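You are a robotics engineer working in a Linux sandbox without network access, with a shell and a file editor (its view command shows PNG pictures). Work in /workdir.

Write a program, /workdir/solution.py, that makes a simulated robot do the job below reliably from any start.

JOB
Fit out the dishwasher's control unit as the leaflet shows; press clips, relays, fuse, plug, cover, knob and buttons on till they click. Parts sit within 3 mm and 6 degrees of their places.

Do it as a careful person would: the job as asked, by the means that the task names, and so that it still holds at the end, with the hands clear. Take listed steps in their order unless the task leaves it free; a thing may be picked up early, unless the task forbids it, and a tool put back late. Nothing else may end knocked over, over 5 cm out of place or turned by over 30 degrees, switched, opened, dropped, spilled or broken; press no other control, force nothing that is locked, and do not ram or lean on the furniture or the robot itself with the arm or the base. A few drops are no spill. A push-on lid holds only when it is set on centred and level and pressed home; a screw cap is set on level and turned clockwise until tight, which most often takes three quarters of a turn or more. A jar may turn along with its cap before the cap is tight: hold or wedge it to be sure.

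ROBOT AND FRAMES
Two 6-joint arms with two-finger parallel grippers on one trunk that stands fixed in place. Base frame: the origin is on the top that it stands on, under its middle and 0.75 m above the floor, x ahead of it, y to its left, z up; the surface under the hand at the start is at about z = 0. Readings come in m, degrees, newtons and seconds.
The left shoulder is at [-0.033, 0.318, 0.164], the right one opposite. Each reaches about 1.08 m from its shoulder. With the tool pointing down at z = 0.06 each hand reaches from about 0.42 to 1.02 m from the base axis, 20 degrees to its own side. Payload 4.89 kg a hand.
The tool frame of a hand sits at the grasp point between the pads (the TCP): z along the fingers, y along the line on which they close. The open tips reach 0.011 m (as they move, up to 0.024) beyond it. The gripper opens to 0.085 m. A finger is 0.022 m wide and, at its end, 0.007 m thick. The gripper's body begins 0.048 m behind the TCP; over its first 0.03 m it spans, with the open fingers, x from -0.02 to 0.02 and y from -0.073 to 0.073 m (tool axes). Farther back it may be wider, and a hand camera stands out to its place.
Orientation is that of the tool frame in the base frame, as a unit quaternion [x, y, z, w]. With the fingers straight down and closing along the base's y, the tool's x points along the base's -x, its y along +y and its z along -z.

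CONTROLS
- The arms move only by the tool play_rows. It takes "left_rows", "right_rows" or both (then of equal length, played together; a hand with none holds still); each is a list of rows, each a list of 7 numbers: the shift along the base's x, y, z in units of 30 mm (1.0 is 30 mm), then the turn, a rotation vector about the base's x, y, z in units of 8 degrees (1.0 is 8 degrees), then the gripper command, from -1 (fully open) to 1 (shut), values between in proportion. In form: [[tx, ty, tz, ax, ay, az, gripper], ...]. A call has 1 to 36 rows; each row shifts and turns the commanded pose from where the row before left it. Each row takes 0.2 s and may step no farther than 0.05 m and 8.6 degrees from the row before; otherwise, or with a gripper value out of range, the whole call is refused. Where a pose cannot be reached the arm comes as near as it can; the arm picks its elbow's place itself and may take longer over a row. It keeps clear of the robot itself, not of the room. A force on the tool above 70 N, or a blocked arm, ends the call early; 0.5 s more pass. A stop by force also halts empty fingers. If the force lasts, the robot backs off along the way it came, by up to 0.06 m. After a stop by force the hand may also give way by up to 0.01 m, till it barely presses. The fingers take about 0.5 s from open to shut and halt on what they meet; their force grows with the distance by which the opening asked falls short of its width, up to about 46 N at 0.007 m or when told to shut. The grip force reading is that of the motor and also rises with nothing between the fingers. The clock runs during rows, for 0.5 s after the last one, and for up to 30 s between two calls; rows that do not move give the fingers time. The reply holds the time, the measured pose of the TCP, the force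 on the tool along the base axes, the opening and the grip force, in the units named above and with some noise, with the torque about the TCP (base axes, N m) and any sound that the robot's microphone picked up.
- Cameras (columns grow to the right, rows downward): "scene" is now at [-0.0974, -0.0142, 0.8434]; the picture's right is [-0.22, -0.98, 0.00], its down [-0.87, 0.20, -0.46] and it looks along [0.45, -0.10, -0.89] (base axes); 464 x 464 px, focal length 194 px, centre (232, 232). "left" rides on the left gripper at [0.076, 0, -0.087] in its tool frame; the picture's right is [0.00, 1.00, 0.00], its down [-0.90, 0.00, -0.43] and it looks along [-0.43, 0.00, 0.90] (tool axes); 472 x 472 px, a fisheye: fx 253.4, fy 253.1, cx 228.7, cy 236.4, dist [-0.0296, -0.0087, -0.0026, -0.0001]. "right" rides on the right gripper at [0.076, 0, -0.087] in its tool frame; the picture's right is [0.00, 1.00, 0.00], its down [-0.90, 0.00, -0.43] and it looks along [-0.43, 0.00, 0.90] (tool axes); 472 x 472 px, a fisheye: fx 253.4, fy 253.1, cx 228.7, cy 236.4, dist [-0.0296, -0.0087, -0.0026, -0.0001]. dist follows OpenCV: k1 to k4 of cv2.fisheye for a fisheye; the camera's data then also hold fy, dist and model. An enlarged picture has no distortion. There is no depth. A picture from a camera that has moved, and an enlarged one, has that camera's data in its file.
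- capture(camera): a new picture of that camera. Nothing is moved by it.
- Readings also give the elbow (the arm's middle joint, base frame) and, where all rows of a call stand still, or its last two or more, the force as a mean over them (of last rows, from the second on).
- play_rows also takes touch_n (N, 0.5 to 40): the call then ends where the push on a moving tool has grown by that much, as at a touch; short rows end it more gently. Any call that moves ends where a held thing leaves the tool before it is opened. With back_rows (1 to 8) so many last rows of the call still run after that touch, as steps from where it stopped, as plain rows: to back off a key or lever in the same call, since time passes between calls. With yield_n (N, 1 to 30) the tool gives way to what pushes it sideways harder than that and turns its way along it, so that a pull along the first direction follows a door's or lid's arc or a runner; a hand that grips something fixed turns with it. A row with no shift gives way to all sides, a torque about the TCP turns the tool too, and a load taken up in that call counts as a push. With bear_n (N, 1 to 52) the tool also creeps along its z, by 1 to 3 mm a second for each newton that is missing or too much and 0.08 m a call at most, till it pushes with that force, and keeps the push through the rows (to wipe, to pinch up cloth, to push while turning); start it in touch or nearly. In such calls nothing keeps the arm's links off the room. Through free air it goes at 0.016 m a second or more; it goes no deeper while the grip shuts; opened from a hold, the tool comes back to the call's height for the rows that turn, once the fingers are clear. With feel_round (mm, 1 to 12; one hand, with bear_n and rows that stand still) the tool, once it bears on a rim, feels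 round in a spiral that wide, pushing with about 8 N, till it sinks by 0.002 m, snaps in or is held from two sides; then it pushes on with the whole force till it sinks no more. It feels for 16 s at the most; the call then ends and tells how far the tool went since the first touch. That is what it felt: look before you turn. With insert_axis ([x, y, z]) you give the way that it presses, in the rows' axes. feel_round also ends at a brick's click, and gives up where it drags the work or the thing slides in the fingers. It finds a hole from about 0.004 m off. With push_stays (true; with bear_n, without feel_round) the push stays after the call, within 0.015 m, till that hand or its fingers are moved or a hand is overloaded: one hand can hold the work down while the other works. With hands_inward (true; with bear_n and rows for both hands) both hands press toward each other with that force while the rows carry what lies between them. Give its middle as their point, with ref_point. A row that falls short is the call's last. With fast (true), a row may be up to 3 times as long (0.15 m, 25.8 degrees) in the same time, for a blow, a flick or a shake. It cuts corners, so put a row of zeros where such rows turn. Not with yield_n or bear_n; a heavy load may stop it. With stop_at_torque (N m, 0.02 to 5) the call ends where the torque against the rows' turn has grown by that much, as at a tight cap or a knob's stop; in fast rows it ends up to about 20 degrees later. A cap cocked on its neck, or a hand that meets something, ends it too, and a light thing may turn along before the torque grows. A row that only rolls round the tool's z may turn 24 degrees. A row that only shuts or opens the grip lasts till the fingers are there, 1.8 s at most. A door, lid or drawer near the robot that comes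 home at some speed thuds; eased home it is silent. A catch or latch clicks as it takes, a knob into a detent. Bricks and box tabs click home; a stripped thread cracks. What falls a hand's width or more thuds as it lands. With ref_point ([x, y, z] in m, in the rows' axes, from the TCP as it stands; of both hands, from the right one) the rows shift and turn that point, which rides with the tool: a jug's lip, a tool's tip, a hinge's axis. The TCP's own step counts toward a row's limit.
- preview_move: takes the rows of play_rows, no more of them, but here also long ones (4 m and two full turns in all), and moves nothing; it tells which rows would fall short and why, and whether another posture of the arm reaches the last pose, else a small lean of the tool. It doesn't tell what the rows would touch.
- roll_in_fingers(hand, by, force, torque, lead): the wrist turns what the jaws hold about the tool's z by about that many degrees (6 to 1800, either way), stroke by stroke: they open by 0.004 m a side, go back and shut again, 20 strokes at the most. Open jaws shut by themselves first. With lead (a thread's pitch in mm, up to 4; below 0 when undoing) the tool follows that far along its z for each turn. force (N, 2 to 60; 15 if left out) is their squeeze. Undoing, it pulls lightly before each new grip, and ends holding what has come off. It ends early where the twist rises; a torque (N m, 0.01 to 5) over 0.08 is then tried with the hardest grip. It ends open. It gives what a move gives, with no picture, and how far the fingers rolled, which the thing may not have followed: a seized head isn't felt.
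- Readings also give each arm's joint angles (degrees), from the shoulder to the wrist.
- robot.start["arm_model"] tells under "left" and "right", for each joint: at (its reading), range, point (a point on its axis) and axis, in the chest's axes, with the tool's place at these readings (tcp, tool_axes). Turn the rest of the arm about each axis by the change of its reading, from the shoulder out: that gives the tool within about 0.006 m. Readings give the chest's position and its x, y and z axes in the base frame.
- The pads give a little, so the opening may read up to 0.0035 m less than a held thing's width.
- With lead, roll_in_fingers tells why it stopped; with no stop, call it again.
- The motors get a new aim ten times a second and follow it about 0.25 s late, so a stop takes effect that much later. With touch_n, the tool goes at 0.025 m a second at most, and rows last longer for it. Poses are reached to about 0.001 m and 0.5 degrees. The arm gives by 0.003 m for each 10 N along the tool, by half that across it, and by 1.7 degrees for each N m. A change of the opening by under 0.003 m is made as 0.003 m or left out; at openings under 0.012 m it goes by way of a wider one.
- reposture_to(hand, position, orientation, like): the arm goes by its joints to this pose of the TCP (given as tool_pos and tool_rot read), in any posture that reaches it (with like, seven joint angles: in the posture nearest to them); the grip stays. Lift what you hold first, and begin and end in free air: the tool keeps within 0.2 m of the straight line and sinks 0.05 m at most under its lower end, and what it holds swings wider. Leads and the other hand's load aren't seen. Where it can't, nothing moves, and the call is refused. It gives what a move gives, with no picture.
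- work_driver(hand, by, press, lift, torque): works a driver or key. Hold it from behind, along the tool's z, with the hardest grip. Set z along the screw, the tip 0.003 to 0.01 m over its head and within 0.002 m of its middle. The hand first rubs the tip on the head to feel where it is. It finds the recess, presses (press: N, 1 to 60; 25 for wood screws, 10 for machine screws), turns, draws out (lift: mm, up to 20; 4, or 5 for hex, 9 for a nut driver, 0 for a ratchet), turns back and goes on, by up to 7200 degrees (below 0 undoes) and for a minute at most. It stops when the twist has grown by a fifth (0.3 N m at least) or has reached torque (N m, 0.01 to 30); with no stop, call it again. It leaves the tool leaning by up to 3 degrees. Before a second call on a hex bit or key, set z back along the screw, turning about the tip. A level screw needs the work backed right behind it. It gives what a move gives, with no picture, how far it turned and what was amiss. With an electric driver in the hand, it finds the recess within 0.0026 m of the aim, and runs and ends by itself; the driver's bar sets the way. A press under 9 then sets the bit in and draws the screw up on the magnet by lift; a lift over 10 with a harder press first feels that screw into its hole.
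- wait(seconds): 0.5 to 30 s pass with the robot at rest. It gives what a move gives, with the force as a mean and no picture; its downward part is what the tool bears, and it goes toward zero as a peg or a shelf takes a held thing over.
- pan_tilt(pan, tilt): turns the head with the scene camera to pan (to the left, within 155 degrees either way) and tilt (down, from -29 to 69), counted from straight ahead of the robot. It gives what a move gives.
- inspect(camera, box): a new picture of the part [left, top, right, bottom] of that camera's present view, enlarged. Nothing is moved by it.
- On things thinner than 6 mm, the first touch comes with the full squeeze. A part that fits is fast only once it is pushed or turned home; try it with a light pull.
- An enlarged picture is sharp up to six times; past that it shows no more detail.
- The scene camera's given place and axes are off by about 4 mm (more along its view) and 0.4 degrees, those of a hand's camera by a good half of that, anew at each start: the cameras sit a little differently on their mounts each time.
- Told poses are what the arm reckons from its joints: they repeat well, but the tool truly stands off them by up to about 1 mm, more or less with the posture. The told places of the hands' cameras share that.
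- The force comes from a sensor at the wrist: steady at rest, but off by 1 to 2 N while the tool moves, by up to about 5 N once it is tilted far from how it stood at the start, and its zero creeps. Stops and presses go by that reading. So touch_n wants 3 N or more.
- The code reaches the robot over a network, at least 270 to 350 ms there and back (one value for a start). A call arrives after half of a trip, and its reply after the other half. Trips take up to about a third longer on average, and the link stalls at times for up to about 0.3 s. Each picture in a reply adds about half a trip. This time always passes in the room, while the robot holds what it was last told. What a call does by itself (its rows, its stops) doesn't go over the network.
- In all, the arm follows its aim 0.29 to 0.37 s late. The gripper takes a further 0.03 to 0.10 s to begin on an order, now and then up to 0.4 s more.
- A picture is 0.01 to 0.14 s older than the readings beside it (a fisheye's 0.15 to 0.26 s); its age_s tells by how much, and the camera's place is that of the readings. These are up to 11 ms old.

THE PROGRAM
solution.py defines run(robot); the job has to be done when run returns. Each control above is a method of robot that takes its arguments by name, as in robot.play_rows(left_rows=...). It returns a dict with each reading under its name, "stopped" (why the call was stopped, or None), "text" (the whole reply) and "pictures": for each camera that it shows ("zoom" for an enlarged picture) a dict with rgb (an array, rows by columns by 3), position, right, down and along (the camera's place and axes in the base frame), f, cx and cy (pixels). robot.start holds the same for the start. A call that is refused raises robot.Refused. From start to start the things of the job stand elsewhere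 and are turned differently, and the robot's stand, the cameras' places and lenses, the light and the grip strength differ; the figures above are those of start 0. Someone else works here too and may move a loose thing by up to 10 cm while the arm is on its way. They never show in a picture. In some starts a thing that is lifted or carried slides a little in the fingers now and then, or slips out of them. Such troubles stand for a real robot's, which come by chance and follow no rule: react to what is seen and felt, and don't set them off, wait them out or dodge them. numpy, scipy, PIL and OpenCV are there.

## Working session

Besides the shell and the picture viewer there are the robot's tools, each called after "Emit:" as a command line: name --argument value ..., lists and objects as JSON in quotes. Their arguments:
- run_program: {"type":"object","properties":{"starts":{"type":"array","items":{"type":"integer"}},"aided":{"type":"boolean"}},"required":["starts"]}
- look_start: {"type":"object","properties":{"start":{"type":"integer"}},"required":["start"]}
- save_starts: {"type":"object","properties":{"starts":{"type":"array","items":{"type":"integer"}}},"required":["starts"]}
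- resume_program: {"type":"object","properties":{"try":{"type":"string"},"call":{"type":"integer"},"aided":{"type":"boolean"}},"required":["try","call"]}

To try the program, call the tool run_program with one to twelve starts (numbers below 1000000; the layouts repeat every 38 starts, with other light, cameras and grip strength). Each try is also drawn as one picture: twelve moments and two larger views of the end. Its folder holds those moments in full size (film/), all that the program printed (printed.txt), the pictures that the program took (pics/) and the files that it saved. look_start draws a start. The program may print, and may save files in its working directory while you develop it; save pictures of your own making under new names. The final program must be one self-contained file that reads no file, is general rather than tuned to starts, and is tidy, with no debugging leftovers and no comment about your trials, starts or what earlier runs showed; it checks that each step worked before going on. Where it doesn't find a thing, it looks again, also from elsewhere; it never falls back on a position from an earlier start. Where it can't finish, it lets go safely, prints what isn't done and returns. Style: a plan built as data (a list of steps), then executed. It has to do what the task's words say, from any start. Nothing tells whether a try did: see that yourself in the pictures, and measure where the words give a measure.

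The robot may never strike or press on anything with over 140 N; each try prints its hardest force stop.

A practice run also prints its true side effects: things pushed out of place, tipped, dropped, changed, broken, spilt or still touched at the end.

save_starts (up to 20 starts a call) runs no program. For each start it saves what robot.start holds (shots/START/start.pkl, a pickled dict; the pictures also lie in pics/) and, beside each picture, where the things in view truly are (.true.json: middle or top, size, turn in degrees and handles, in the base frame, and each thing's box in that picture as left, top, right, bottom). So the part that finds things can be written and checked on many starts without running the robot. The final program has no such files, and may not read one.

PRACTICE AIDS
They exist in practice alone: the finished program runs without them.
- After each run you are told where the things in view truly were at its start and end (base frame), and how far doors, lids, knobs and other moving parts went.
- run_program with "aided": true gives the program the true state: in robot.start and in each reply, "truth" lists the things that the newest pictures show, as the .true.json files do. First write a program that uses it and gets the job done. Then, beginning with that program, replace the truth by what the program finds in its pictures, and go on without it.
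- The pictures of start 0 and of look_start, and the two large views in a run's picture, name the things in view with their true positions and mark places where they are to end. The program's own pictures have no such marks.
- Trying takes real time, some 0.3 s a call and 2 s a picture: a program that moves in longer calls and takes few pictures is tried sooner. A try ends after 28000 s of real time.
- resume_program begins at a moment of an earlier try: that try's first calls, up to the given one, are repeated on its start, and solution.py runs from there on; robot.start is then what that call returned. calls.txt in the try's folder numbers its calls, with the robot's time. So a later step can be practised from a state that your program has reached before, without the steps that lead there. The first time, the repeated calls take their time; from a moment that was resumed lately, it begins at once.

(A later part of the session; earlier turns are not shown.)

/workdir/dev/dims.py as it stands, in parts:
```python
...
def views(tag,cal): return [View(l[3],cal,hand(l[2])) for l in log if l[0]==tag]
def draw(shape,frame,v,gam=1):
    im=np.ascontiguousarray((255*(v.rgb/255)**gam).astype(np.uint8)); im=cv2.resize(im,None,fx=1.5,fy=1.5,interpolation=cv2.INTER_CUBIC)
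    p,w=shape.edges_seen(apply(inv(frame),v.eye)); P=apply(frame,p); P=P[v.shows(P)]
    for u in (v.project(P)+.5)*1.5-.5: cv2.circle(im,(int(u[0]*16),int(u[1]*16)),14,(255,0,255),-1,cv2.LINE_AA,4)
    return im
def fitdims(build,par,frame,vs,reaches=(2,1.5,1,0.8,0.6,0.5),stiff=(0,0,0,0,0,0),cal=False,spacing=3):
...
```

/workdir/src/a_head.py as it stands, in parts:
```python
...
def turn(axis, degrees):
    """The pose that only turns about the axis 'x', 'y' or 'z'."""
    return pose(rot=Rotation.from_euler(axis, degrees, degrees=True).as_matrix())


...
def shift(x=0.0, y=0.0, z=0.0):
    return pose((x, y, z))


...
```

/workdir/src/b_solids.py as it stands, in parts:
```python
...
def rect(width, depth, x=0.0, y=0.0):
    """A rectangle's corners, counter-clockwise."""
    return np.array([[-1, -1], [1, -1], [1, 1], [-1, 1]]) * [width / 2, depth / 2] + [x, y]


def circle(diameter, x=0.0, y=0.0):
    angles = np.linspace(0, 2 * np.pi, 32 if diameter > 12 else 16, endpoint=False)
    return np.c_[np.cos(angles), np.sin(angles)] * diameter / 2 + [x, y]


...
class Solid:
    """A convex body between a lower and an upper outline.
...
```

```bash
cd /workdir && cat src/a_head.py src/b_solids.py src/d_vision.py
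```

```text
"""Fits out the dishwasher's control unit, step by step as its leaflet shows.

Lengths are in metres (in millimetres where a part's shape is written down),
angles in degrees, and poses are 4 x 4 matrices in the robot's base frame.
"""
import itertools

import cv2
import numpy as np
from scipy.spatial.transform import Rotation

MM = 0.001


class Trouble(Exception):
    """Something did not go as planned; the step has to be looked at anew."""


# ---------------------------------------------------------------- geometry

def turn(axis, degrees):
    """The pose that only turns about the axis 'x', 'y' or 'z'."""
    return pose(rot=Rotation.from_euler(axis, degrees, degrees=True).as_matrix())


def pose(at=(0, 0, 0), rot=np.eye(3)):
    result = np.eye(4)
    result[:3, :3], result[:3, 3] = rot, at
    return result


def shift(x=0.0, y=0.0, z=0.0):
    return pose((x, y, z))


def twist(six):
    """The pose of a small shift and rotation vector."""
    return pose(six[:3], Rotation.from_rotvec(six[3:]).as_matrix())


def inv(frame):
    return pose(-frame[:3, :3].T @ frame[:3, 3], frame[:3, :3].T)


def apply(frame, points):
    return np.asarray(points) @ frame[:3, :3].T + frame[:3, 3]


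def unit(vectors):
    return vectors / np.maximum(np.linalg.norm(vectors, axis=-1, keepdims=True), 1e-12)


def between(start, end):
    """The shift and the rotation vector (degrees) that lead from start to end."""
    spin = Rotation.from_matrix(end[:3, :3] @ start[:3, :3].T).as_rotvec(degrees=True)
    return end[:3, 3] - start[:3, 3], spin


def apart(first, second):
    """The distance and the angle between two poses."""
    return tuple(np.linalg.norm(part) for part in between(first, second))


def heading(vector):
    return np.degrees(np.arctan2(vector[1], vector[0]))


def lean(vector):
    """The angle of a unit vector from straight up."""
    return np.degrees(np.arccos(np.clip(vector[2], -1, 1)))


DOWN = turn('y', 180)


# ------------------------------------------------------------------ solids

def rect(width, depth, x=0.0, y=0.0):
    """A rectangle's corners, counter-clockwise."""
    return np.array([[-1, -1], [1, -1], [1, 1], [-1, 1]]) * [width / 2, depth / 2] + [x, y]


def circle(diameter, x=0.0, y=0.0):
    angles = np.linspace(0, 2 * np.pi, 32 if diameter > 12 else 16, endpoint=False)
    return np.c_[np.cos(angles), np.sin(angles)] * diameter / 2 + [x, y]


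def at_height(outline, z):
    return np.c_[outline, np.full(len(outline), z)] * MM


class Solid:
    """A convex body between a lower and an upper outline.

    A solid of no height is a mark on a face: a hole or a print. A plain solid
    hides things and can be bumped into, but its edges are not looked for.
    """

    def __init__(self, outline, bottom, top, colour=None, upper=None, plain=False, facing=1):
        self.lower = at_height(outline, bottom)
        self.upper = at_height(outline if upper is None else upper, top)
        self.colour, self.plain, self.facing = colour, plain, facing
        self.flat = bottom == top

    def side_normals(self):
        return unit(np.cross(np.roll(self.lower, -1, 0) - self.lower, self.upper - self.lower))

    def planes(self):
        """Rows (normal, offset) of the faces; a point is inside where normal . point < offset."""
        sides = self.side_normals()
        planes = np.c_[sides, (sides * self.lower).sum(1)][::max(1, len(sides) // 16)]
        return np.vstack([planes, [0, 0, 1, self.upper[0, 2]], [0, 0, -1, -self.lower[0, 2]]])

    def edges(self):
        """Tuples (start, end, the normals of both faces, whether it shows only as an outline)."""
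        up = np.array([0.0, 0.0, 1.0])
        ends = zip(self.lower, np.roll(self.lower, -1, 0), self.upper, np.roll(self.upper, -1, 0))
        if self.flat:
            return [(a, b, up * self.facing, up * self.facing, False) for a, b, _, _ in ends]
        sides, found = self.side_normals(), []
        for i, (a, b, c, d) in enumerate(ends):
            found += [(a, b, sides[i], -up, False), (c, d, sides[i], up, False),
                      (a, c, sides[i], sides[i - 1], len(sides) > 4)]
        return found

    def patches(self, spacing):
        """Rows (point, normal, area) that cover the surface evenly."""
        rows = []
        caps = [(self.upper, self.facing)] if self.flat else [(self.upper, 1), (self.lower, -1)]
        for outline, side in caps:
            low, size = outline.min(0), np.ptp(outline, axis=0)
            counts = np.ceil(size[:2] / spacing).astype(int)
            for u, v in itertools.product(*[(np.arange(n) + 0.5) / n for n in counts]):
                if len(outline) == 4 or np.hypot(u - 0.5, v - 0.5) < 0.5:
                    rows.append([*(low + size * [u, v, 0]), 0, 0, side, np.prod(size[:2] / counts)])
        if self.flat:
            return rows
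        normals = self.side_normals()
        lengths = np.linalg.norm(np.roll(self.lower, -1, 0) - self.lower, axis=1)
        height = self.upper[0, 2] - self.lower[0, 2]
        across, upward = max(8, int(lengths.sum() / spacing)), int(np.ceil(height / spacing))
        way = np.interp((np.arange(across) + 0.5) / across * lengths.sum(),
                        np.r_[0, np.cumsum(lengths)], np.arange(len(lengths) + 1))
        for place, v in itertools.product(way, (np.arange(upward) + 0.5) / upward):
            i, ring = int(place), self.lower * (1 - v) + self.upper * v
            point = ring[i] + (ring[(i + 1) % len(ring)] - ring[i]) * (place - i)
            rows.append([*point, *normals[i], lengths.sum() * height / across / upward])
        return rows


class Hull:
    """Convex solids as planes, to tell what they hide and how near they are."""

    def __init__(self, planes):
        self.planes = planes

    @classmethod
    def of(cls, solids):
        return cls([solid.planes() for solid in solids if not solid.flat])

    @classmethod
    def joined(cls, hulls):
        return cls([planes for hull in hulls for planes in hull.planes])

    def placed(self, frame):
        back = inv(frame)
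        return Hull([np.c_[p[:, :3] @ back[:3, :3], p[:, 3] - p[:, :3] @ back[:3, 3]] for p in self.planes])

    def _stacked(self):
        return np.vstack(self.planes), np.cumsum([0] + [len(p) for p in self.planes[:-1]])

    def distance(self, points):
        """How far each point is outside the solids, at least; negative inside."""
        if not self.planes:
            return np.ones(len(points))
        planes, starts = self._stacked()
        return np.maximum.reduceat(planes[:, :3] @ points.T - planes[:, 3:], starts).min(0)

    def hides(self, points, eye, skin=0.15 * MM):
        """Whether the line from each point to the eye passes through a solid."""
        if not self.planes or not len(points):
            return np.zeros(len(points), bool)
        planes, starts = self._stacked()
        out = planes[:, :3] @ points.T - planes[:, 3:] + skin
        rate = (planes[:, :3] @ eye - planes[:, 3] + skin)[:, None] - out
        crossing = -out / np.where(np.abs(rate) < 1e-12, 1e-12, rate)
        enter = np.maximum.reduceat(np.where(rate < 0, crossing, 0), starts)
        leave = np.minimum.reduceat(np.where(rate < 0, 1, crossing), starts)
        return (np.maximum(enter, 0) < np.minimum(leave, 1)).any(0)


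class Shape:
    """A rigid thing made of solids, with sample points on its edges and faces."""

    def __init__(self, solids, spacing):
        self.solids, self.spacing = solids, spacing * MM
        self.hull = Hull.of(solids)
        self.corners = np.vstack([np.vstack([s.lower, s.upper]) for s in solids])
        self.middle = (self.corners.min(0) + self.corners.max(0)) / 2
        self.radius = np.linalg.norm(self.corners - self.middle, axis=1).max()
        rows = []
        for start, end, first, second, smooth in (e for s in solids if not s.plain for e in s.edges()):
            length = np.linalg.norm(end - start)
            count = int(length / self.spacing + 0.637)
            rows += [[*(start + (end - start) * (k + 0.5) / max(count, 1)), *unit(end - start), *first, *second, smooth]
                     for k in range(max(count, 0 if smooth else 1))]
        self.edges = np.array(rows).reshape(-1, 13)
        faces = [[*row, COLOURS.index(s.colour)] for s in solids if s.colour for row in s.patches(self.spacing * 1.5)]
        self.faces = np.array(faces).reshape(-1, 8)

    def edges_seen(self, eye):
        """The edge points and their directions that an eye in the shape's frame sees."""
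        points, ways, first, second, smooth = np.split(self.edges, [3, 6, 9, 12], axis=1)
        sight = unit(eye - points)
        a, b = (first * sight).sum(1), (second * sight).sum(1)
        seen = np.where(smooth[:, 0] > 0, a * b < 0, np.maximum(a, b) > 0.12) & (np.abs((ways * sight).sum(1)) < 0.93)
        seen[seen] = ~self.hull.hides(points[seen], eye)
        return points[seen], ways[seen]

    def faces_seen(self, eye):
        """The face points that an eye sees, with their apparent areas and their colours."""
        faces = self.faces
        facing = (faces[:, 3:6] * unit(eye - faces[:, :3])).sum(1)
        seen = facing > 0.15
        seen[seen] = ~self.hull.hides(faces[seen, :3] + faces[seen, 3:6] * 0.3 * MM, eye)
        return faces[seen, :3], (faces[:, 6] * facing)[seen], faces[seen, 7].astype(int)


COLOURS = ['black', 'white', 'grey', 'wood', 'green', 'blue', 'orange', 'yellow', 'purple', 'red']


# ------------------------------------------------------------------ vision

def told_pose(picture):
    axes = np.array([picture['right'], picture['down'], picture['along']]).T
    return pose(picture['position'], Rotation.from_matrix(axes).as_matrix())


class View:
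    """An enlarged (undistorted) picture, with its camera and what was in the way."""

    def __init__(self, picture, mount_error=np.eye(4), screen=Hull([])):
        self.rgb = np.asarray(picture['rgb'], np.float32)
        self.told = told_pose(picture)
        self.pose = self.told @ mount_error
        self.focal = float(picture['f'])
        self.centre = np.array([picture['cx'], picture['cy']]) - 0.5
        self.screen = screen
        self.tone = cv2.GaussianBlur(np.sqrt(self.rgb + 12) * 16, (0, 0), 0.8)

    @property
    def eye(self):
        return self.pose[:3, 3]

    def project(self, points, camera=None):
        local = apply(inv(self.pose if camera is None else camera), points)
        return local[..., :2] / np.maximum(local[..., 2:], 1e-3) * self.focal + self.centre

    def shows(self, points, border=4):
        pixels = self.project(points)
        inside = ((pixels > border) & (pixels < np.array(self.rgb.shape[1::-1]) - 1 - border)).all(-1)
        inside[inside] = ~self.screen.hides(points[inside], self.eye, skin=-1.0 * MM)
        return inside

    def pixel_size(self, points):
        return (points - self.eye) @ self.pose[:3, 2] / self.focal

    def edge_normals(self, points, ways):
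        along = unit(self.project(points + ways * MM) - self.project(points))
        return np.c_[-along[:, 1], along[:, 0]]

    def find_edges(self, points, ways, reach):
        """For each model edge point: the pixel of the best image edge near it, its normal and its strength."""
        pixels, normals = self.project(points), self.edge_normals(points, ways)
        span = max(reach / np.median(self.pixel_size(points)), 2.0)
        steps = np.arange(-np.ceil(span) - 1.5, np.ceil(span) + 1.6, 0.5)
        profile = 0
        for aside in (-1.5, 0, 1.5):
            grid = (pixels + aside * normals[:, ::-1] * [1, -1])[:, None] + normals[:, None] * steps[:, None]
            profile += cv2.remap(self.tone, *np.float32(grid).transpose(2, 0, 1), cv2.INTER_LINEAR,
                                 borderMode=cv2.BORDER_REPLICATE) / 3
        slope, steps = np.linalg.norm(profile[:, 2:] - profile[:, :-2], axis=2), steps[1:-1]
        peaks = np.where((slope[:, 1:-1] >= slope[:, :-2]) & (slope[:, 1:-1] > slope[:, 2:]), slope[:, 1:-1], 0)
        best = np.argmax(np.sqrt(peaks) * np.exp(-0.5 * (steps[1:-1] / span) ** 2), axis=1)
        rows = np.arange(len(points))
        before, peak, after = (slope[rows, best + k] for k in range(3))
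        offset = steps[best + 1] + 0.25 * np.clip((after - before) / np.maximum(2 * peak - before - after, 1e-6), -1, 1)
        return pixels + normals * offset[:, None], normals, np.clip((peaks[rows, best] - 2.0) / 5.0, 0, 1)


def match_edges(shape, frame, view, reach):
    """The model's visible edge points, paired with the edges that the view shows near them."""
    points, ways = shape.edges_seen(apply(inv(frame), view.eye))
    seen = view.shows(apply(frame, points))
    if seen.sum() < 6:
        return None
    world = apply(frame, points[seen])
    found, normals, strength = view.find_edges(world, ways[seen] @ frame[:3, :3].T, reach)
    return points[seen], found, normals * view.pixel_size(world)[:, None], strength


def refine(shape, frame, views, reaches=(3, 2, 1.2, 0.8, 0.6), stiff=(0, 0, 0, 0, 0, 0), calibrate=False):
    """Fits a pose to the edges in the views; returns it with the share of edges that agree.

    stiff holds the shifts along, and the turns about, the base axes to the first
    guess (1 is nearly fixed). With calibrate, the views' common camera error is
    fitted too and is left in the views.
    """
    pivot, start = pose(apply(frame, shape.middle)), frame
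    scale = np.r_[[MM] * 3, [MM / shape.radius] * 3, [MM] * 3, [MM / 0.2] * 3]
    prior = np.r_[np.array(stiff) * 40 + 0.05, [0.3] * 6][:12 if calibrate else 6]
    cameras, state, agree = [view.pose for view in views], np.zeros(12), 0.0

    def unpack(values):
        values = values * scale
        return pivot @ twist(values[:6]) @ inv(pivot) @ start, [c @ twist(values[6:]) for c in cameras]

    def misfit(values):
        placed, seen_from = unpack(values)
        return np.concatenate([((view.project(apply(placed, match[0]), camera) - match[1]) * match[2]).sum(1)
                               for view, camera, match in zip(views, seen_from, matches) if match]) / MM

    for reach in reaches:
        matches = [match_edges(shape, frame, view, reach * MM) for view in views]
        if not any(matches):
            return start, 0.0
        strength = np.concatenate([match[3] for match in matches if match])
        error = misfit(state)
        jacobian = np.array([misfit(state + 0.01 * step) - error for step in np.eye(12)[:len(prior)]]).T / 0.01
        change = np.zeros(len(prior))
        for _ in range(5):
            weight = strength / (1 + ((error + jacobian @ change) / (0.4 * reach)) ** 2) ** 2
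            normal = jacobian.T @ (jacobian * weight[:, None]) + np.diag(prior ** 2)
            change = -np.linalg.solve(normal, jacobian.T @ (error * weight) + prior ** 2 * state[:len(prior)])
        state[:len(prior)] += change
        frame, seen_from = unpack(state)
        for view, camera in zip(views, seen_from):
            view.pose = camera
        agree = np.mean(strength * np.exp(-0.5 * ((error + jacobian @ change) / max(0.4, 0.5 * reach)) ** 2))
    return frame, agree
```

```bash
cd /workdir && cat dev/arm0.py dev/dims.py solution.py mont.py
```

```text
import sys
exec(open('/workdir/src/a_head.py').read())
np.set_printoptions(suppress=True,linewidth=200,precision=4)
class Chain:
    """The joints of one arm."""

    def __init__(self, model, chest):
        self.used = [i for i, axis in enumerate(model['axis']) if any(axis)]
        self.zero = np.array(model['at'])[self.used]
        self.low, self.high = np.array(model['range'])[self.used].T
        self.points = np.array(model['point'])[self.used] + chest
        self.axes = unit(np.array(model['axis'])[self.used])
        axes = Rotation.from_matrix(np.array(model['tool_axes']).T).as_matrix()
        self.tool = pose(np.array(model['tcp']) + chest, axes)

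    def forward(self, joints):
        """The tool's pose, and a point and the axis of each joint."""
        turns = Rotation.from_rotvec(self.axes * (joints - self.zero)[:, None], degrees=True).as_matrix()
        frame, points, axes = np.eye(4), [], []
        for point, axis, rot in zip(self.points, self.axes, turns):
            points.append(apply(frame, point))
            axes.append(frame[:3, :3] @ axis)
            frame = frame @ pose(point - rot @ point, rot)
        return frame @ self.tool, np.array(points), np.array(axes)

    def solve(self, goal, margin=4.0):
        """The joint angles for a tool pose, or None if it is out of reach."""
        way = heading(goal[:3, 3] - self.points[0])
        joints = np.array([way * self.axes[0, 2], 0, 110, 110, 90, 0.0])
        for count in range(40):
            tool, points, axes = self.forward(joints)
            if count == 0:
                joints[5] = -axes[5, 2] * (heading(tool[:3, 0]) - heading(goal[:3, 0] * goal[2, 2] * -1 + 1e-9))
                continue
            gap, spin = between(tool, goal)
            if np.linalg.norm(gap) < 1e-4 and np.linalg.norm(spin) < 0.02:
                joints[5] = (joints[5] + 180) % 360 - 180
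                inside = np.all(joints > self.low + margin) and np.all(joints < self.high - margin)
                return joints if inside and joints[4] > 12 else None
            jacobian = np.hstack([np.cross(axes, tool[:3, 3] - points), axes]).T
            step = np.degrees(np.linalg.lstsq(jacobian, np.r_[gap, np.radians(spin)], rcond=1e-4)[0])
            joints = joints + step * min(1, 25 / np.abs(step).max())
        return None

class A:
    def __init__(s,robot,side):
        s.r=robot; s.side=side; s.chain=Chain(robot.start['arm_model'][side],np.array(robot.start['chest position'])); s.note(robot.start); s.aim=s.tool.copy(); s.g=-1
    def note(s,r):
        s.last=r; s.tool=pose(r[s.side+'_tool_pos'],Rotation.from_quat(r[s.side+'_tool_rot']).as_matrix()); s.q=np.array(r[s.side+'_joint angles'])[s.chain.used]
    def go(s,T,still=2,step=0.04,quiet=False,**kw):
        q1=s.chain.solve(T)
        if q1 is None: print('NO IK',T[:3,3]); return False
        Ts=[s.chain.forward(s.q+t*(q1-s.q))[0] for t in np.linspace(0,1,9)]
        ang=max(apart(a,b)[1] for a,b in zip(Ts,Ts[1:]))*8
        n=int(max(1,np.ceil(apart(s.aim,T)[0]/step),np.ceil(ang/7.5)))
        rows=[];cur=s.aim
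        for i in range(1,n+1):
            t=i/n; X=T if i==n else pose(s.aim[:3,3]*(1-t)+T[:3,3]*t,s.chain.forward(s.q+t*(q1-s.q))[0][:3,:3])
            d,w=between(cur,X); rows.append([*(d/0.03),*(w/8),s.g]); cur=X
        rows+=[[0]*6+[s.g]]*still
        for i in range(0,len(rows),36): s.note(s.r.play_rows(**{s.side+'_rows':rows[i:i+36]},**kw))
        s.aim=T.copy() if not s.last['stopped'] else s.tool.copy()
        d,w=between(T,s.tool)
        if not quiet: print('go',s.side,T[:3,3],'err',np.round(d*1000,1),np.round(w,2),s.last['stopped'],np.round(q1-s.q,1),s.last['clock'])
        return True
    def grip(s,gap,n=3):
        s.g=1-gap/0.0425; s.note(s.r.play_rows(**{s.side+'_rows':[[0]*6+[s.g]]*n}))
    def cam(s,cam,yaw=0,tilt=0,**kw):
        T=turn('z',yaw)@turn('y',tilt)@DOWN
        T[:3,3]=np.array(cam)-T[:3,:3]@[0.076,0,-0.087]
        return s.go(T,**kw)
    def zoom(s,P,radius):
        C=s.tool@pose([0.076,0,-0.087],np.array([[0,1,0],[-0.9036,0,-0.4284],[-0.4284,0,0.9036]]).T)
        c=s.r.start['pictures'][s.side]
        q=apply(inv(C),P); r=np.hypot(q[0],q[1]); th=np.arctan2(r,q[2]); k=c['dist']; td=th*(1+k[0]*th**2+k[1]*th**4)
        u=q[:2]/r*td*c['f']+[c['cx'],c['cy']]; sz=max(20,c['f']*np.arctan(radius/np.linalg.norm(q)))
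        box=[int(max(0,u[0]-sz)),int(max(0,u[1]-sz)),int(min(472,u[0]+sz)),int(min(472,u[1]+sz))]
        return s.r.inspect(camera=s.side,box=box)
import pickle,sys
for f in 'a_head b_solids d_vision'.split(): exec(open(f'/workdir/src/{f}.py').read())
np.set_printoptions(suppress=True,linewidth=200,precision=3)
log=pickle.load(open('/workdir/runs/007_start0/log.pkl','rb'))
def hand(tool):
    s=[Solid(rect(24,16,0,y*50),-45,12) for y in(-1,1)]+[Solid(rect(40,150),-120,-30)]
    return Hull.of(s).placed(tool)
def views(tag,cal): return [View(l[3],cal,hand(l[2])) for l in log if l[0]==tag]
def draw(shape,frame,v,gam=1):
    im=np.ascontiguousarray((255*(v.rgb/255)**gam).astype(np.uint8)); im=cv2.resize(im,None,fx=1.5,fy=1.5,interpolation=cv2.INTER_CUBIC)
    p,w=shape.edges_seen(apply(inv(frame),v.eye)); P=apply(frame,p); P=P[v.shows(P)]
    for u in (v.project(P)+.5)*1.5-.5: cv2.circle(im,(int(u[0]*16),int(u[1]*16)),14,(255,0,255),-1,cv2.LINE_AA,4)
    return im
def fitdims(build,par,frame,vs,reaches=(2,1.5,1,0.8,0.6,0.5),stiff=(0,0,0,0,0,0),cal=False,spacing=3):
    keys=list(par); x=np.array([par[k] for k in keys],float)
    def mk(x):
        so=build(dict(zip(keys,x)))
        for s in so: s.colour=None
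        return Shape(so,spacing)
    for reach in reaches:
        sh=mk(x); frame,ag=refine(sh,frame,vs,(reach,),stiff,cal)
        D=[]
        for i in range(len(x)):
            for e in (0.01,-0.01):
                s2=mk(x+e*np.eye(len(x))[i])
                if len(s2.edges)==len(sh.edges): break
            D.append((s2.edges[:,:3]-sh.edges[:,:3])/e)
        J=[];E=[];W=[]
        from scipy.spatial import cKDTree
        tree=cKDTree(sh.edges[:,:3]); piv=pose(apply(frame,sh.middle))
        for v in vs:
            m=match_edges(sh,frame,v,reach*MM)
            if not m: continue
            idx=tree.query(m[0])[1]
            f=lambda p,fr=frame,c=None:((v.project(apply(fr,p),c)-m[1])*m[2]).sum(1)/MM
            e=f(m[0]); cols=[(f(m[0]+d[idx]*0.01)-e)/0.01 for d in D]
            for k in range(6):
                t=np.eye(6)[k]*(MM if k<3 else MM/sh.radius)*0.01; cols.append((f(m[0],piv@twist(t)@inv(piv)@frame)-e)/0.01)
            J.append(np.array(cols).T);E.append(e);W.append(m[3])
        J=np.vstack(J);E=np.concatenate(E);W=np.concatenate(W); d=np.zeros(J.shape[1])
        for _ in range(8):
            w=W/(1+((E+J@d)/(0.4*reach))**2)**2
            d=-np.linalg.solve(J.T@(J*w[:,None])+np.diag(np.r_[np.full(len(x),0.3),(np.array(stiff)*400)**2+0.3]),J.T@(E*w))
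        x=x+d[:len(x)]; frame=piv@twist(d[len(x):]*np.r_[[MM]*3,[MM/sh.radius]*3])@inv(piv)@frame
    print({k:round(float(v),2) for k,v in zip(keys,x)},'agree',round(ag,2)); print(' at',frame[:3,3]*1000,Rotation.from_matrix(frame[:3,:3]).as_euler('xyz',degrees=True))
    return mk(x),frame
def six(T): return np.r_[T[:3,3],Rotation.from_matrix(T[:3,:3]).as_rotvec()]*1000
if __name__=='__main__':
    cal=twist(np.load('/workdir/dev/cal0_left.npy'))
    vs=views('card',cal)
    def card(p):
        S=[Solid(rect(p['W'],p['D']),0,p['t'])]
        for n in 'abofp': S.append(Solid(rect(p[n+'w'],p[n+'d'],p[n+'x'],p[n+'y']),p['t'],p['sz']))
        S.append(Solid(rect(p['hw'],p['hd'],p['hx'],p['hy']),p['t'],p['hz']))
        for n in '123':
            S+=[Solid(rect(p['bw'+'_'],p['bw_'],p['s'+n],p['sy']),p['t'],p['bz']),Solid(circle(p['sd'],p['s'+n],p['sy']),p['bz'],p['top'])]
        for a,b in((-1,-1),(1,-1),(1,1)): S.append(Solid(circle(p['od_'],a*p['ox_'],b*p['oy_']),p['t'],p['t']))
        return S
    par=dict(W=170,D=112,t=3,sz=9,hw=44,hd=14,hx=0,hy=-5,hz=25,bw_=12,s1=-29,s2=18,s3=52,sy=-37,bz=9,sd=6,top=52,od_=7,ox_=74,oy_=44)
    for n,q in dict(a=(30,19,-57,32),b=(30,19,-19,32),o=(30,23,22,32),f=(26,15,-57,-7.5),p=(18,22,60,4)).items(): par.update(zip([n+k for k in 'wdxy'],q))
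    sh,fr=fitdims(card,par,shift(0.263,0.145,0.017)@turn('z',93),vs,cal=True)
    cal=inv(vs[0].told)@vs[0].pose; print(six(cal)); np.save('/workdir/dev/calL.npy',cal)
    cv2.imwrite('/workdir/v/a.png',np.hstack([draw(sh,fr,vs[i]) for i in (9,17)])[:,:,::-1])
import sys; sys.path.insert(0,'/workdir/dev')
from arm0 import *
import pickle
def run(robot):
    L,R=A(robot,'left'),A(robot,'right')
    log=[]
    def shot(a,tag,P,rad):
        r=a.zoom(np.array(P),rad); log.append((tag,a.side,a.tool.copy(),r['pictures']['zoom']))
    R.go(shift(0.40,-0.62,0.36)@DOWN)
    def orbit(a,tag,C,rad,views,subs=()):
        C=np.array(C)
        for off,yaw,tilt in views:
            if a.cam(C+off,yaw,tilt,still=3):
                shot(a,tag,C,rad)
                for o,r in subs: shot(a,tag,C+o,r)
    V=[((0,0,0.22),0,0),((0,0.10,0.22),0,0),((0,-0.10,0.22),0,0),((-0.12,0,0.22),0,0),((0,0,0.34),0,0),((0,-0.11,0.20),90,0),((0.1,0,0.22),90,0),((0.10,0.05,0.22),130,0),((0,0.11,0.20),-90,0),((0.11,0.03,0.2),-170,0),((0,0,0.2),-90,20)]
    orbit(L,'card',[0.263,0.145,0.02],0.095,V,[((0,0.04,0),0.055),((0,-0.04,0),0.055)])
    V=[((0,0,0.26),0,0),((-0.13,0,0.22),0,0),((0,-0.13,0.24),90,0),((0,0.13,0.24),-90,0),((0.13,0,0.24),-160,0)]
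    orbit(L,'housing',[0.268,-0.12,0.02],0.125,V,[((0,0.06,0),0.07),((0,-0.06,0),0.07)])
    V=[((-0.03,0,0.25),0,0),((-0.12,0,0.22),0,0),((0.0,-0.1,0.22),90,0)]
    orbit(L,'board',[0.385,0.0,0.017],0.16,V,[((0,0.07,0),0.07),((0,-0.07,0),0.07)])
    V=[((0,0,0.17),0,0),((-0.08,0,0.17),0,0),((-0.02,0.08,0.17),0,0),((-0.02,-0.08,0.17),0,0)]
    for n,P in [('blue',[0.469,-0.082,0.009]),('orange',[0.452,-0.188,0.011]),('fuse',[0.471,-0.008,0.007]),('plug',[0.385,-0.128,0.023]),('knob',[0.385,-0.21,0.019])]:
        orbit(L,n,P,0.03,V)
    L.go(shift(0.35,0.2,0.2)@DOWN); L.grip(0.02)
    V=[((0,0,0.26),0,0),((0,0.11,0.26),0,0),((0.05,-0.08,0.26),90,0),((0.02,0.12,0.24),-90,0),((0.13,0,0.24),150,0),((0,0,0.34),90,0),((0.1,0,0.26),90,0)]
    orbit(R,'cover',[0.268,-0.375,0.05],0.125,V,[((0,-0.02,0),0.07)])
    V=[((0,0,0.17),0,0),((-0.08,0,0.17),0,0),((-0.02,0.08,0.17),0,0),((-0.02,-0.08,0.17),0,0)]
    for n,P in [('green',[0.385,-0.28,0.017]),('red',[0.452,-0.312,0.008]),('clip',[0.434,-0.37,0.007])]:
        orbit(R,n,P,0.025,V)
    R.go(shift(0.35,-0.3,0.3)@DOWN)
    R.go(shift(0.35,-0.15,0.28)@turn('z',90)@turn('y',-55)@DOWN)
    shot(R,'hand',[0.35,0.2,0.29],0.13)
    L.go(shift(0.35,0.2,0.2)@turn('z',90)@DOWN)
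    shot(R,'hand',[0.35,0.2,0.29],0.13)
    R.go(shift(0.35,-0.3,0.3)@DOWN)
    R.go(shift(0.45,-0.62,0.25)@turn('z',80)@turn('y',-45)@DOWN)
    shot(R,'leaflet',[0.62,-0.32,0.1],0.2)
    pickle.dump(log,open('log.pkl','wb'))
import sys
from PIL import Image
def mont(files,out,cols,scale=1.0):
    ims=[Image.open(f).convert('RGB') for f in files]
    ims=[i.resize((int(i.width*scale),int(i.height*scale)),Image.LANCZOS) for i in ims]
    w=max(i.width for i in ims);h=max(i.height for i in ims)
    rows=(len(ims)+cols-1)//cols
    M=Image.new('RGB',(w*cols,h*rows))
    for k,i in enumerate(ims): M.paste(i,((k%cols)*w,(k//cols)*h))
    M.save(out)
if __name__=='__main__':
    mont(sys.argv[4:],sys.argv[1],int(sys.argv[2]),float(sys.argv[3]))
```

View /workdir/start0/pics/000_scene.png

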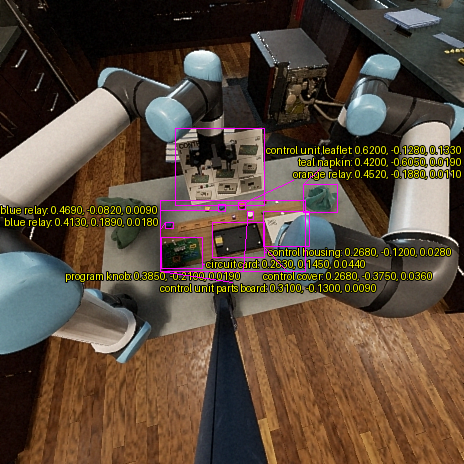

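```bash
cd /workdir && python -c "
import pickle,numpy as np
from PIL import Image
log=pickle.load(open('runs/007_start0/log.pkl','rb'))
from collections import Counter
print(Counter(l[0] for l in log))
def sheet(tag,out,cols,sc):
    ims=[Image.fromarray(np.asarray(l[3]['rgb']).astype('uint8')) for l in log if l[0] in tag]
    w=int(472*sc); M=Image.new('RGB',(w*cols,w*((len(ims)+cols-1)//cols)))
    for k,i in enumerate(ims): M.paste(i.resize((w,w),Image.LANCZOS),(k%cols*w,k//cols*w))
    M.save(out)
sheet(['housing'],'v/a.png',5,0.8)
t=pickle.load(open('truth.pkl','rb'))
for x in t[0]: print(x)
"
```

```text
Counter({'card': 33, 'housing': 15, 'cover': 14, 'board': 9, 'blue': 4, 'orange': 4, 'fuse': 4, 'plug': 4, 'knob': 4, 'green': 4, 'red': 4, 'clip': 4, 'hand': 2, 'leaflet': 1})
{'name': 'control housing', 'centre': [0.268, -0.12, 0.028], 'size': [0.22, 0.13, 0.038], 'yaw': -90.0, 'tilt': 0, 'foot_top_z': [0.009, 0.047], 'box': [354, 82, 465, 180]}
{'name': 'circuit card', 'centre': [0.263, 0.145, 0.044], 'size': [0.17, 0.112, 0.053], 'yaw': 93.0, 'tilt': 0, 'foot_top_z': [0.017, 0.07], 'box': [448, 117, 496, 187]}
{'name': 'white clip', 'centre': [0.356, -0.372, 0.016], 'size': [0.015, 0.015, 0.014], 'yaw': 59.0, 'tilt': 0, 'foot_top_z': [0.009, 0.023], 'box': [288, 159, 300, 170]}
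{'name': 'white clip', 'centre': [0.434, -0.37, 0.007], 'size': [0.015, 0.015, 0.014], 'yaw': -37.0, 'tilt': 0, 'foot_top_z': [0.0, 0.014], 'box': [285, 204, 295, 214]}
{'name': 'blue relay', 'centre': [0.413, 0.189, 0.018], 'size': [0.028, 0.017, 0.028], 'yaw': 73.0, 'tilt': 90, 'foot_top_z': [0.009, 0.026], 'box': [470, 206, 480, 220]}
{'name': 'blue relay', 'centre': [0.469, -0.082, 0.009], 'size': [0.028, 0.017, 0.028], 'yaw': -68.0, 'tilt': 90, 'foot_top_z': [0.0, 0.017], 'box': [404, 220, 417, 236]}
{'name': 'orange relay', 'centre': [0.452, -0.188, 0.011], 'size': [0.028, 0.021, 0.031], 'yaw': 105.0, 'tilt': 90, 'foot_top_z': [0.0, 0.021], 'box': [369, 212, 385, 232]}
{'name': 'fuse', 'centre': [0.471, -0.008, 0.007], 'size': [0.024, 0.013, 0.025], 'yaw': 65.0, 'tilt': 90, 'foot_top_z': [0.0, 0.013], 'box': [424, 223, 435, 236]}
{'name': 'coding plug', 'centre': [0.385, -0.128, 0.023], 'size': [0.016, 0.02, 0.024], 'yaw': -90.0, 'tilt': 0, 'foot_top_z': [0.011, 0.035], 'box': [402, 186, 415, 200]}
{'name': 'control cover', 'centre': [0.268, -0.375, 0.036], 'size': [0.22, 0.13, 0.053], 'yaw': -90.0, 'tilt': 0, 'foot_top_z': [0.009, 0.062], 'box': [221, 64, 381, 162]}
{'name': 'program knob', 'centre': [0.385, -0.21, 0.019], 'size': [0.032, 0.032, 0.02], 'yaw': -90.0, 'tilt': 0, 'foot_top_z': [0.009, 0.029], 'box': [365, 177, 386, 199]}
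{'name': 'green button', 'centre': [0.385, -0.28, 0.017], 'size': [0.018, 0.018, 0.015], 'yaw': -90.0, 'tilt': 0, 'foot_top_z': [0.009, 0.024], 'box': [337, 179, 349, 191]}
{'name': 'red button', 'centre': [0.452, -0.312, 0.008], 'size': [0.018, 0.018, 0.015], 'yaw': -47.0, 'tilt': 180, 'foot_top_z': [0.0, 0.015], 'box': [315, 213, 326, 225]}
{'name': 'teal napkin', 'centre': [0.42, -0.605, 0.019], 'corners': [[0.496, -0.645, 0.008], [0.415, -0.513, 0.004], [0.327, -0.591, 0.01], [0.414, -0.694, 0.024]], 'top_z': 0.062, 'own_corners': [[0.491, -0.613, 0.002], [0.465, -0.687, 0.001], [0.424, -0.636, 0.049], [0.442, -0.522, 0.001]], 'lies_open': 0.26, 'box': [103, 143, 207, 242]}
{'name': 'control unit leaflet', 'centre': [0.62, -0.128, 0.133], 'size': [0.398, 0.193, 0.265], 'yaw': -88.0, 'tilt': 0, 'foot_top_z': [0.0, 0.265], 'box': [283, 244, 489, 423]}
{'name': 'control unit parts board', 'centre': [0.31, -0.13, 0.009], 'size': [0.73, 0.23, 0.017], 'yaw': -90.0, 'tilt': 0, 'foot_top_z': [0.0, 0.017], 'box': [214, 65, 499, 220]}
```

View /workdir/v/a.png

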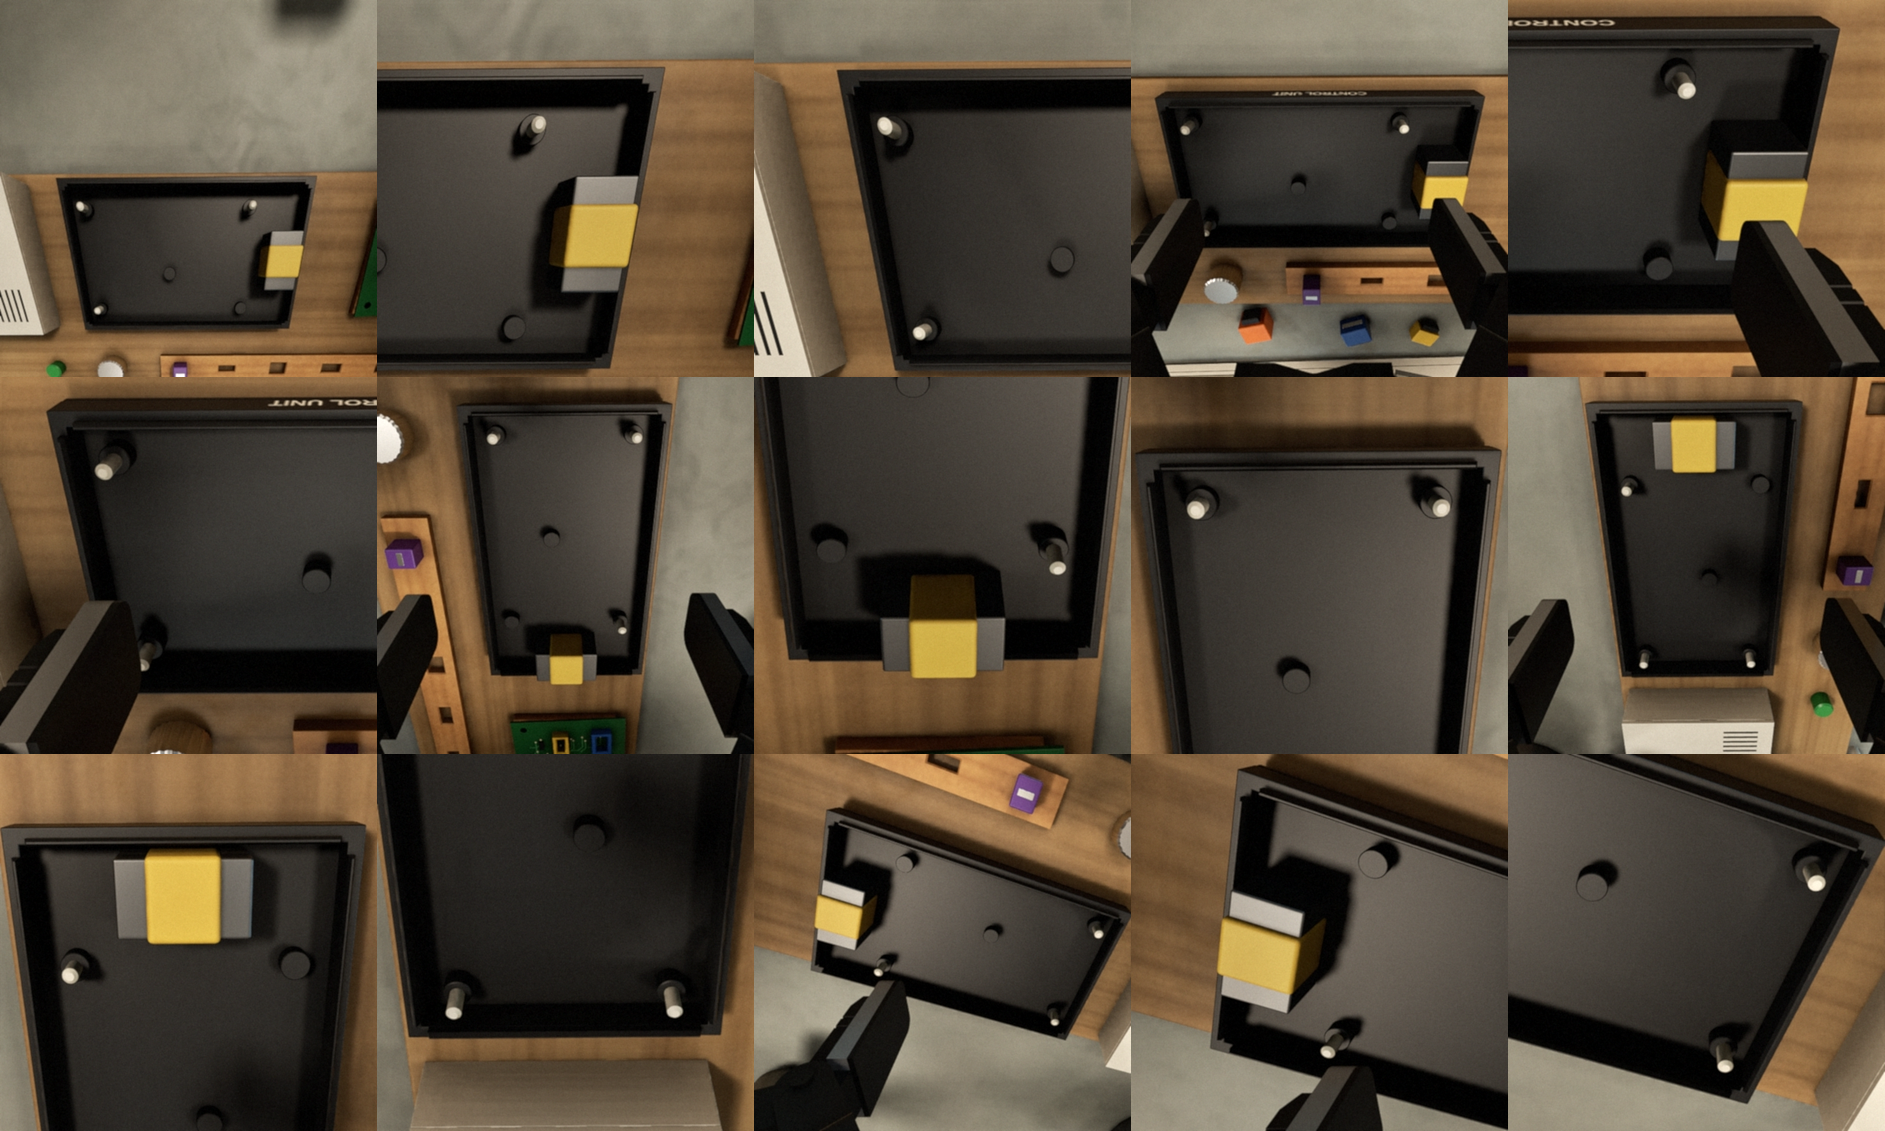

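```bash
cd /workdir && cat > dev/d_housing.py <<'E'
import sys; sys.path.insert(0,'/workdir/dev')
from dims import *
cal=np.load('/workdir/dev/calL.npy')
vs=views('housing',cal)
def housing(p):
    W,D=p['W'],p['D']
    S=[Solid(rect(W,D),0,p['floor'],plain=True)]
    t=p['t']
    S+=[Solid(rect(W,t,0,y*(D-t)/2),0,p['wall']) for y in(-1,1)]+[Solid(rect(t,D,x*(W-t)/2,0),0,p['wall']) for x in(-1,1)]
    S+=[Solid(rect(p['lw'],p['lt'],0,y*p['ly']),p['wall'],p['lip']) for y in(-1,1)]+[Solid(rect(p['lt'],p['ld'],x*p['lx'],0),p['wall'],p['lip']) for x in(-1,1)]
    S+=[Solid(rect(p['tw'],p['td'],p['tx'],p['ty']),p['floor'],p['tz']),Solid(rect(p['yw'],p['yd'],p['tx'],p['ty']),p['floor'],p['yz'])]
    for x,y in ((-1,-1),(1,-1),(1,1)):
        c=(p['cx']+74*x,p['cy']+44*y)
        S+=[Solid(circle(p['bd'],*c),p['floor'],p['bz']),Solid(circle(p['pd'],*c),p['bz'],p['pz']),Solid(circle(p['pd'],*c),p['pz'],p['ptop'],upper=circle(p['pu'],*c))]
    S+=[Solid(circle(p['bd2'],p['cx']-74,p['cy']+44),p['floor'],p['bz']),Solid(circle(p['bd2'],p['mx'],p['my']),p['floor'],p['bz'])]
    return S
par=dict(W=220,D=130,floor=3,t=6,wall=14,lw=206,ld=116,lt=2,ly=60,lx=105,lip=18,tw=26,td=46,tx=-85,ty=0,tz=34,yw=28,yd=25,yz=38,cx=18,cy=0,bd=11,bd2=10,bz=12,pd=6,pz=25,ptop=27,pu=4,mx=18,my=9)
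sh,fr=fitdims(housing,par,shift(0.268,-0.12,0.009)@turn('z',-90),vs,reaches=(3,3,2,2,1.5,1,0.8,0.6,0.5),stiff=(0,0,1,1,1,0))
cv2.imwrite('/workdir/v/a.png',np.vstack([np.hstack([draw(sh,fr,vs[i],0.55) for i in r]) for r in ((2,5),(8,10))])[:,:,::-1])
E
python dev/d_housing.py
```

```text
{'W': 220.94, 'D': 130.27, 'floor': 7.44, 't': 4.42, 'wall': 12.33, 'lw': 204.78, 'ld': 115.8, 'lt': 0.01, 'ly': 61.45, 'lx': 104.45, 'lip': 25.61, 'tw': 27.38, 'td': 46.82, 'tx': -86.93, 'ty': -2.03, 'tz': 34.37, 'yw': 29.63, 'yd': 25.39, 'yz': 37.15, 'cx': 16.85, 'cy': -1.86, 'bd': 11.76, 'bd2': 11.51, 'bz': 15.11, 'pd': 6.41, 'pz': 26.24, 'ptop': 26.24, 'pu': 6.53, 'mx': 16.77, 'my': 8.06} agree 0.57
 at [ 268.771 -119.65     9.139] [ -0.003   0.005 -89.957]
```

View /workdir/v/a.png

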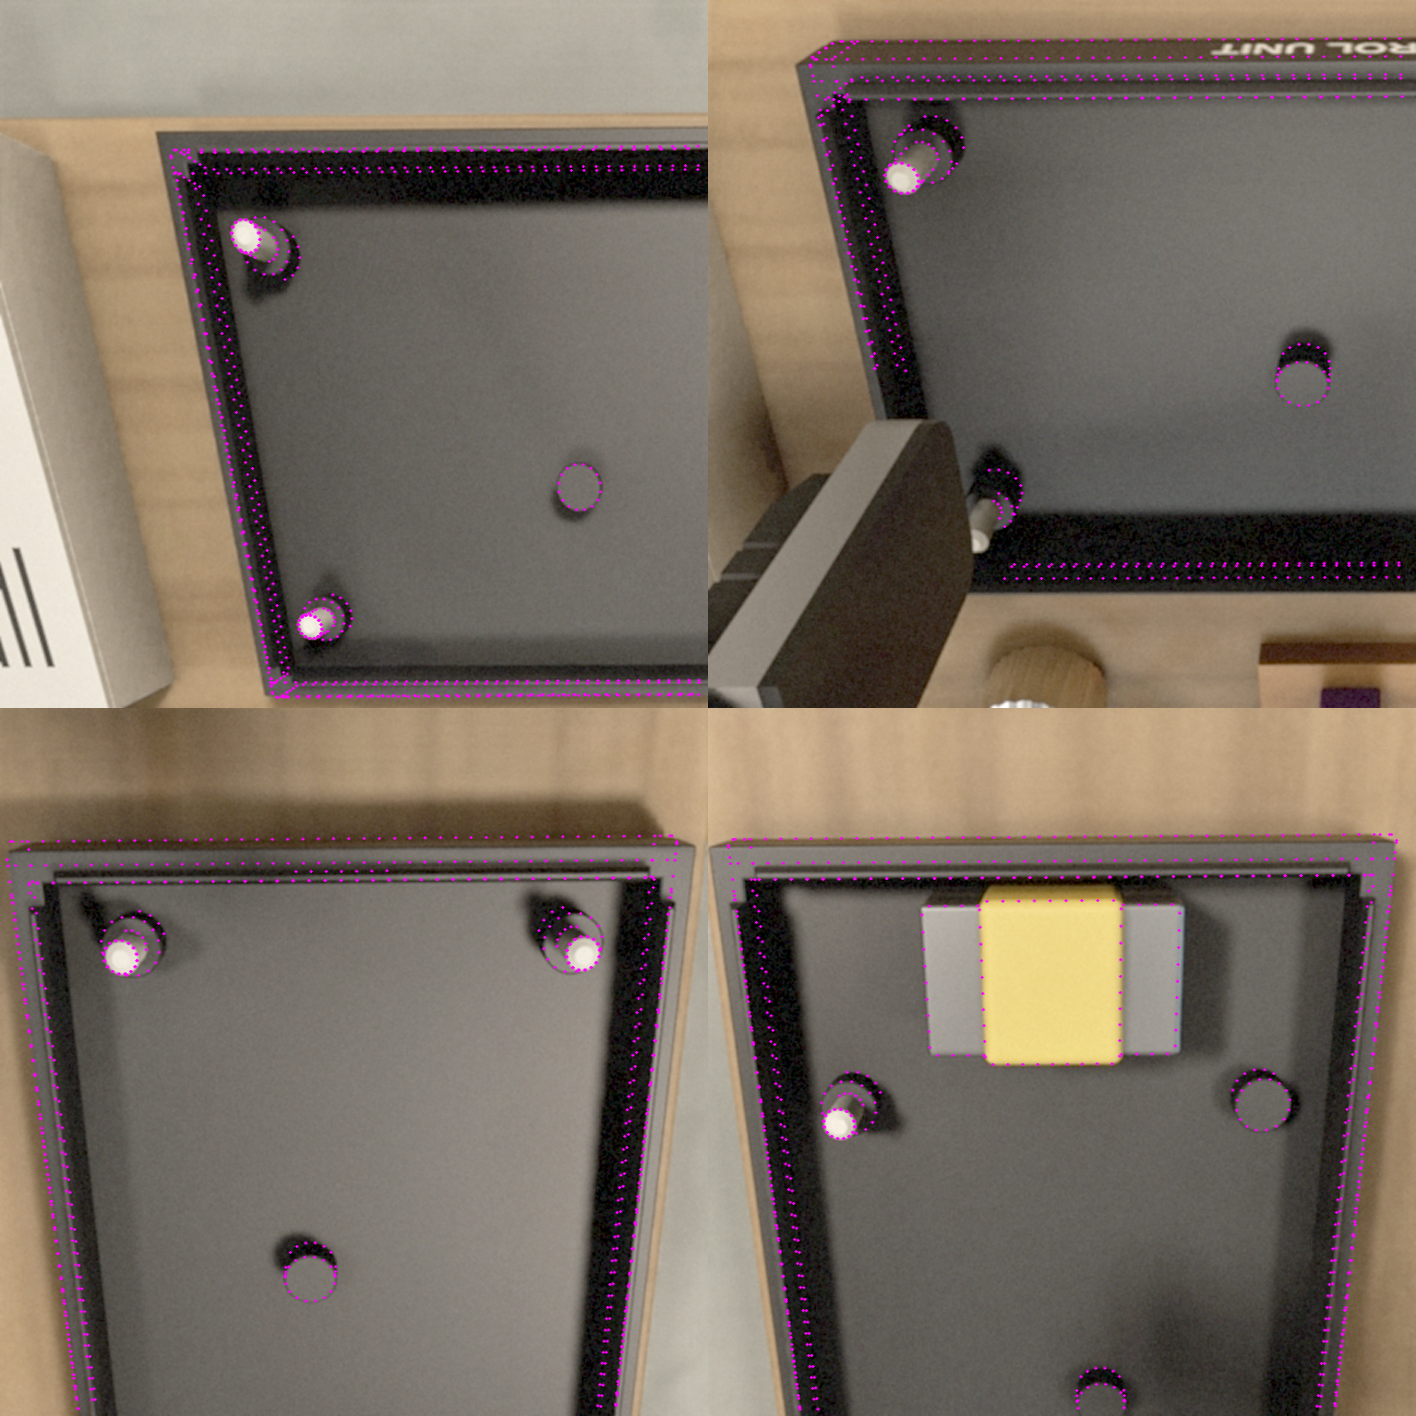

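```bash
cd /workdir && sed -i 's/^par=.*/par=dict(W=220,D=130,floor=5,t=7,wall=22,lw=200,ld=110,lt=2,ly=59.5,lx=104.5,lip=26,tw=27,td=46,tx=-86,ty=0,tz=34,yw=29,yd=25,yz=37.5,cx=18,cy=0,bd=12,bd2=12,bz=15,pd=6.4,pz=26,ptop=28,pu=4,mx=18,my=10)/; s/reaches=(3,3,2,2,/reaches=(2,2,1.5,/' dev/d_housing.py && python dev/d_housing.py
```

```text
{'W': 217.19, 'D': 127.54, 'floor': 7.55, 't': 3.77, 'wall': 23.89, 'lw': 199.35, 'ld': 113.56, 'lt': -0.02, 'ly': 60.03, 'lx': 104.83, 'lip': 23.75, 'tw': 27.38, 'td': 46.83, 'tx': -87.29, 'ty': -0.16, 'tz': 34.45, 'yw': 29.62, 'yd': 25.39, 'yz': 37.23, 'cx': 16.49, 'cy': 0.04, 'bd': 11.75, 'bd2': 11.52, 'bz': 15.22, 'pd': 6.4, 'pz': 26.35, 'ptop': 26.35, 'pu': 6.52, 'mx': 16.4, 'my': 9.95} agree 0.68
 at [ 266.874 -120.006    9.043] [ -0.019   0.023 -89.97 ]
```

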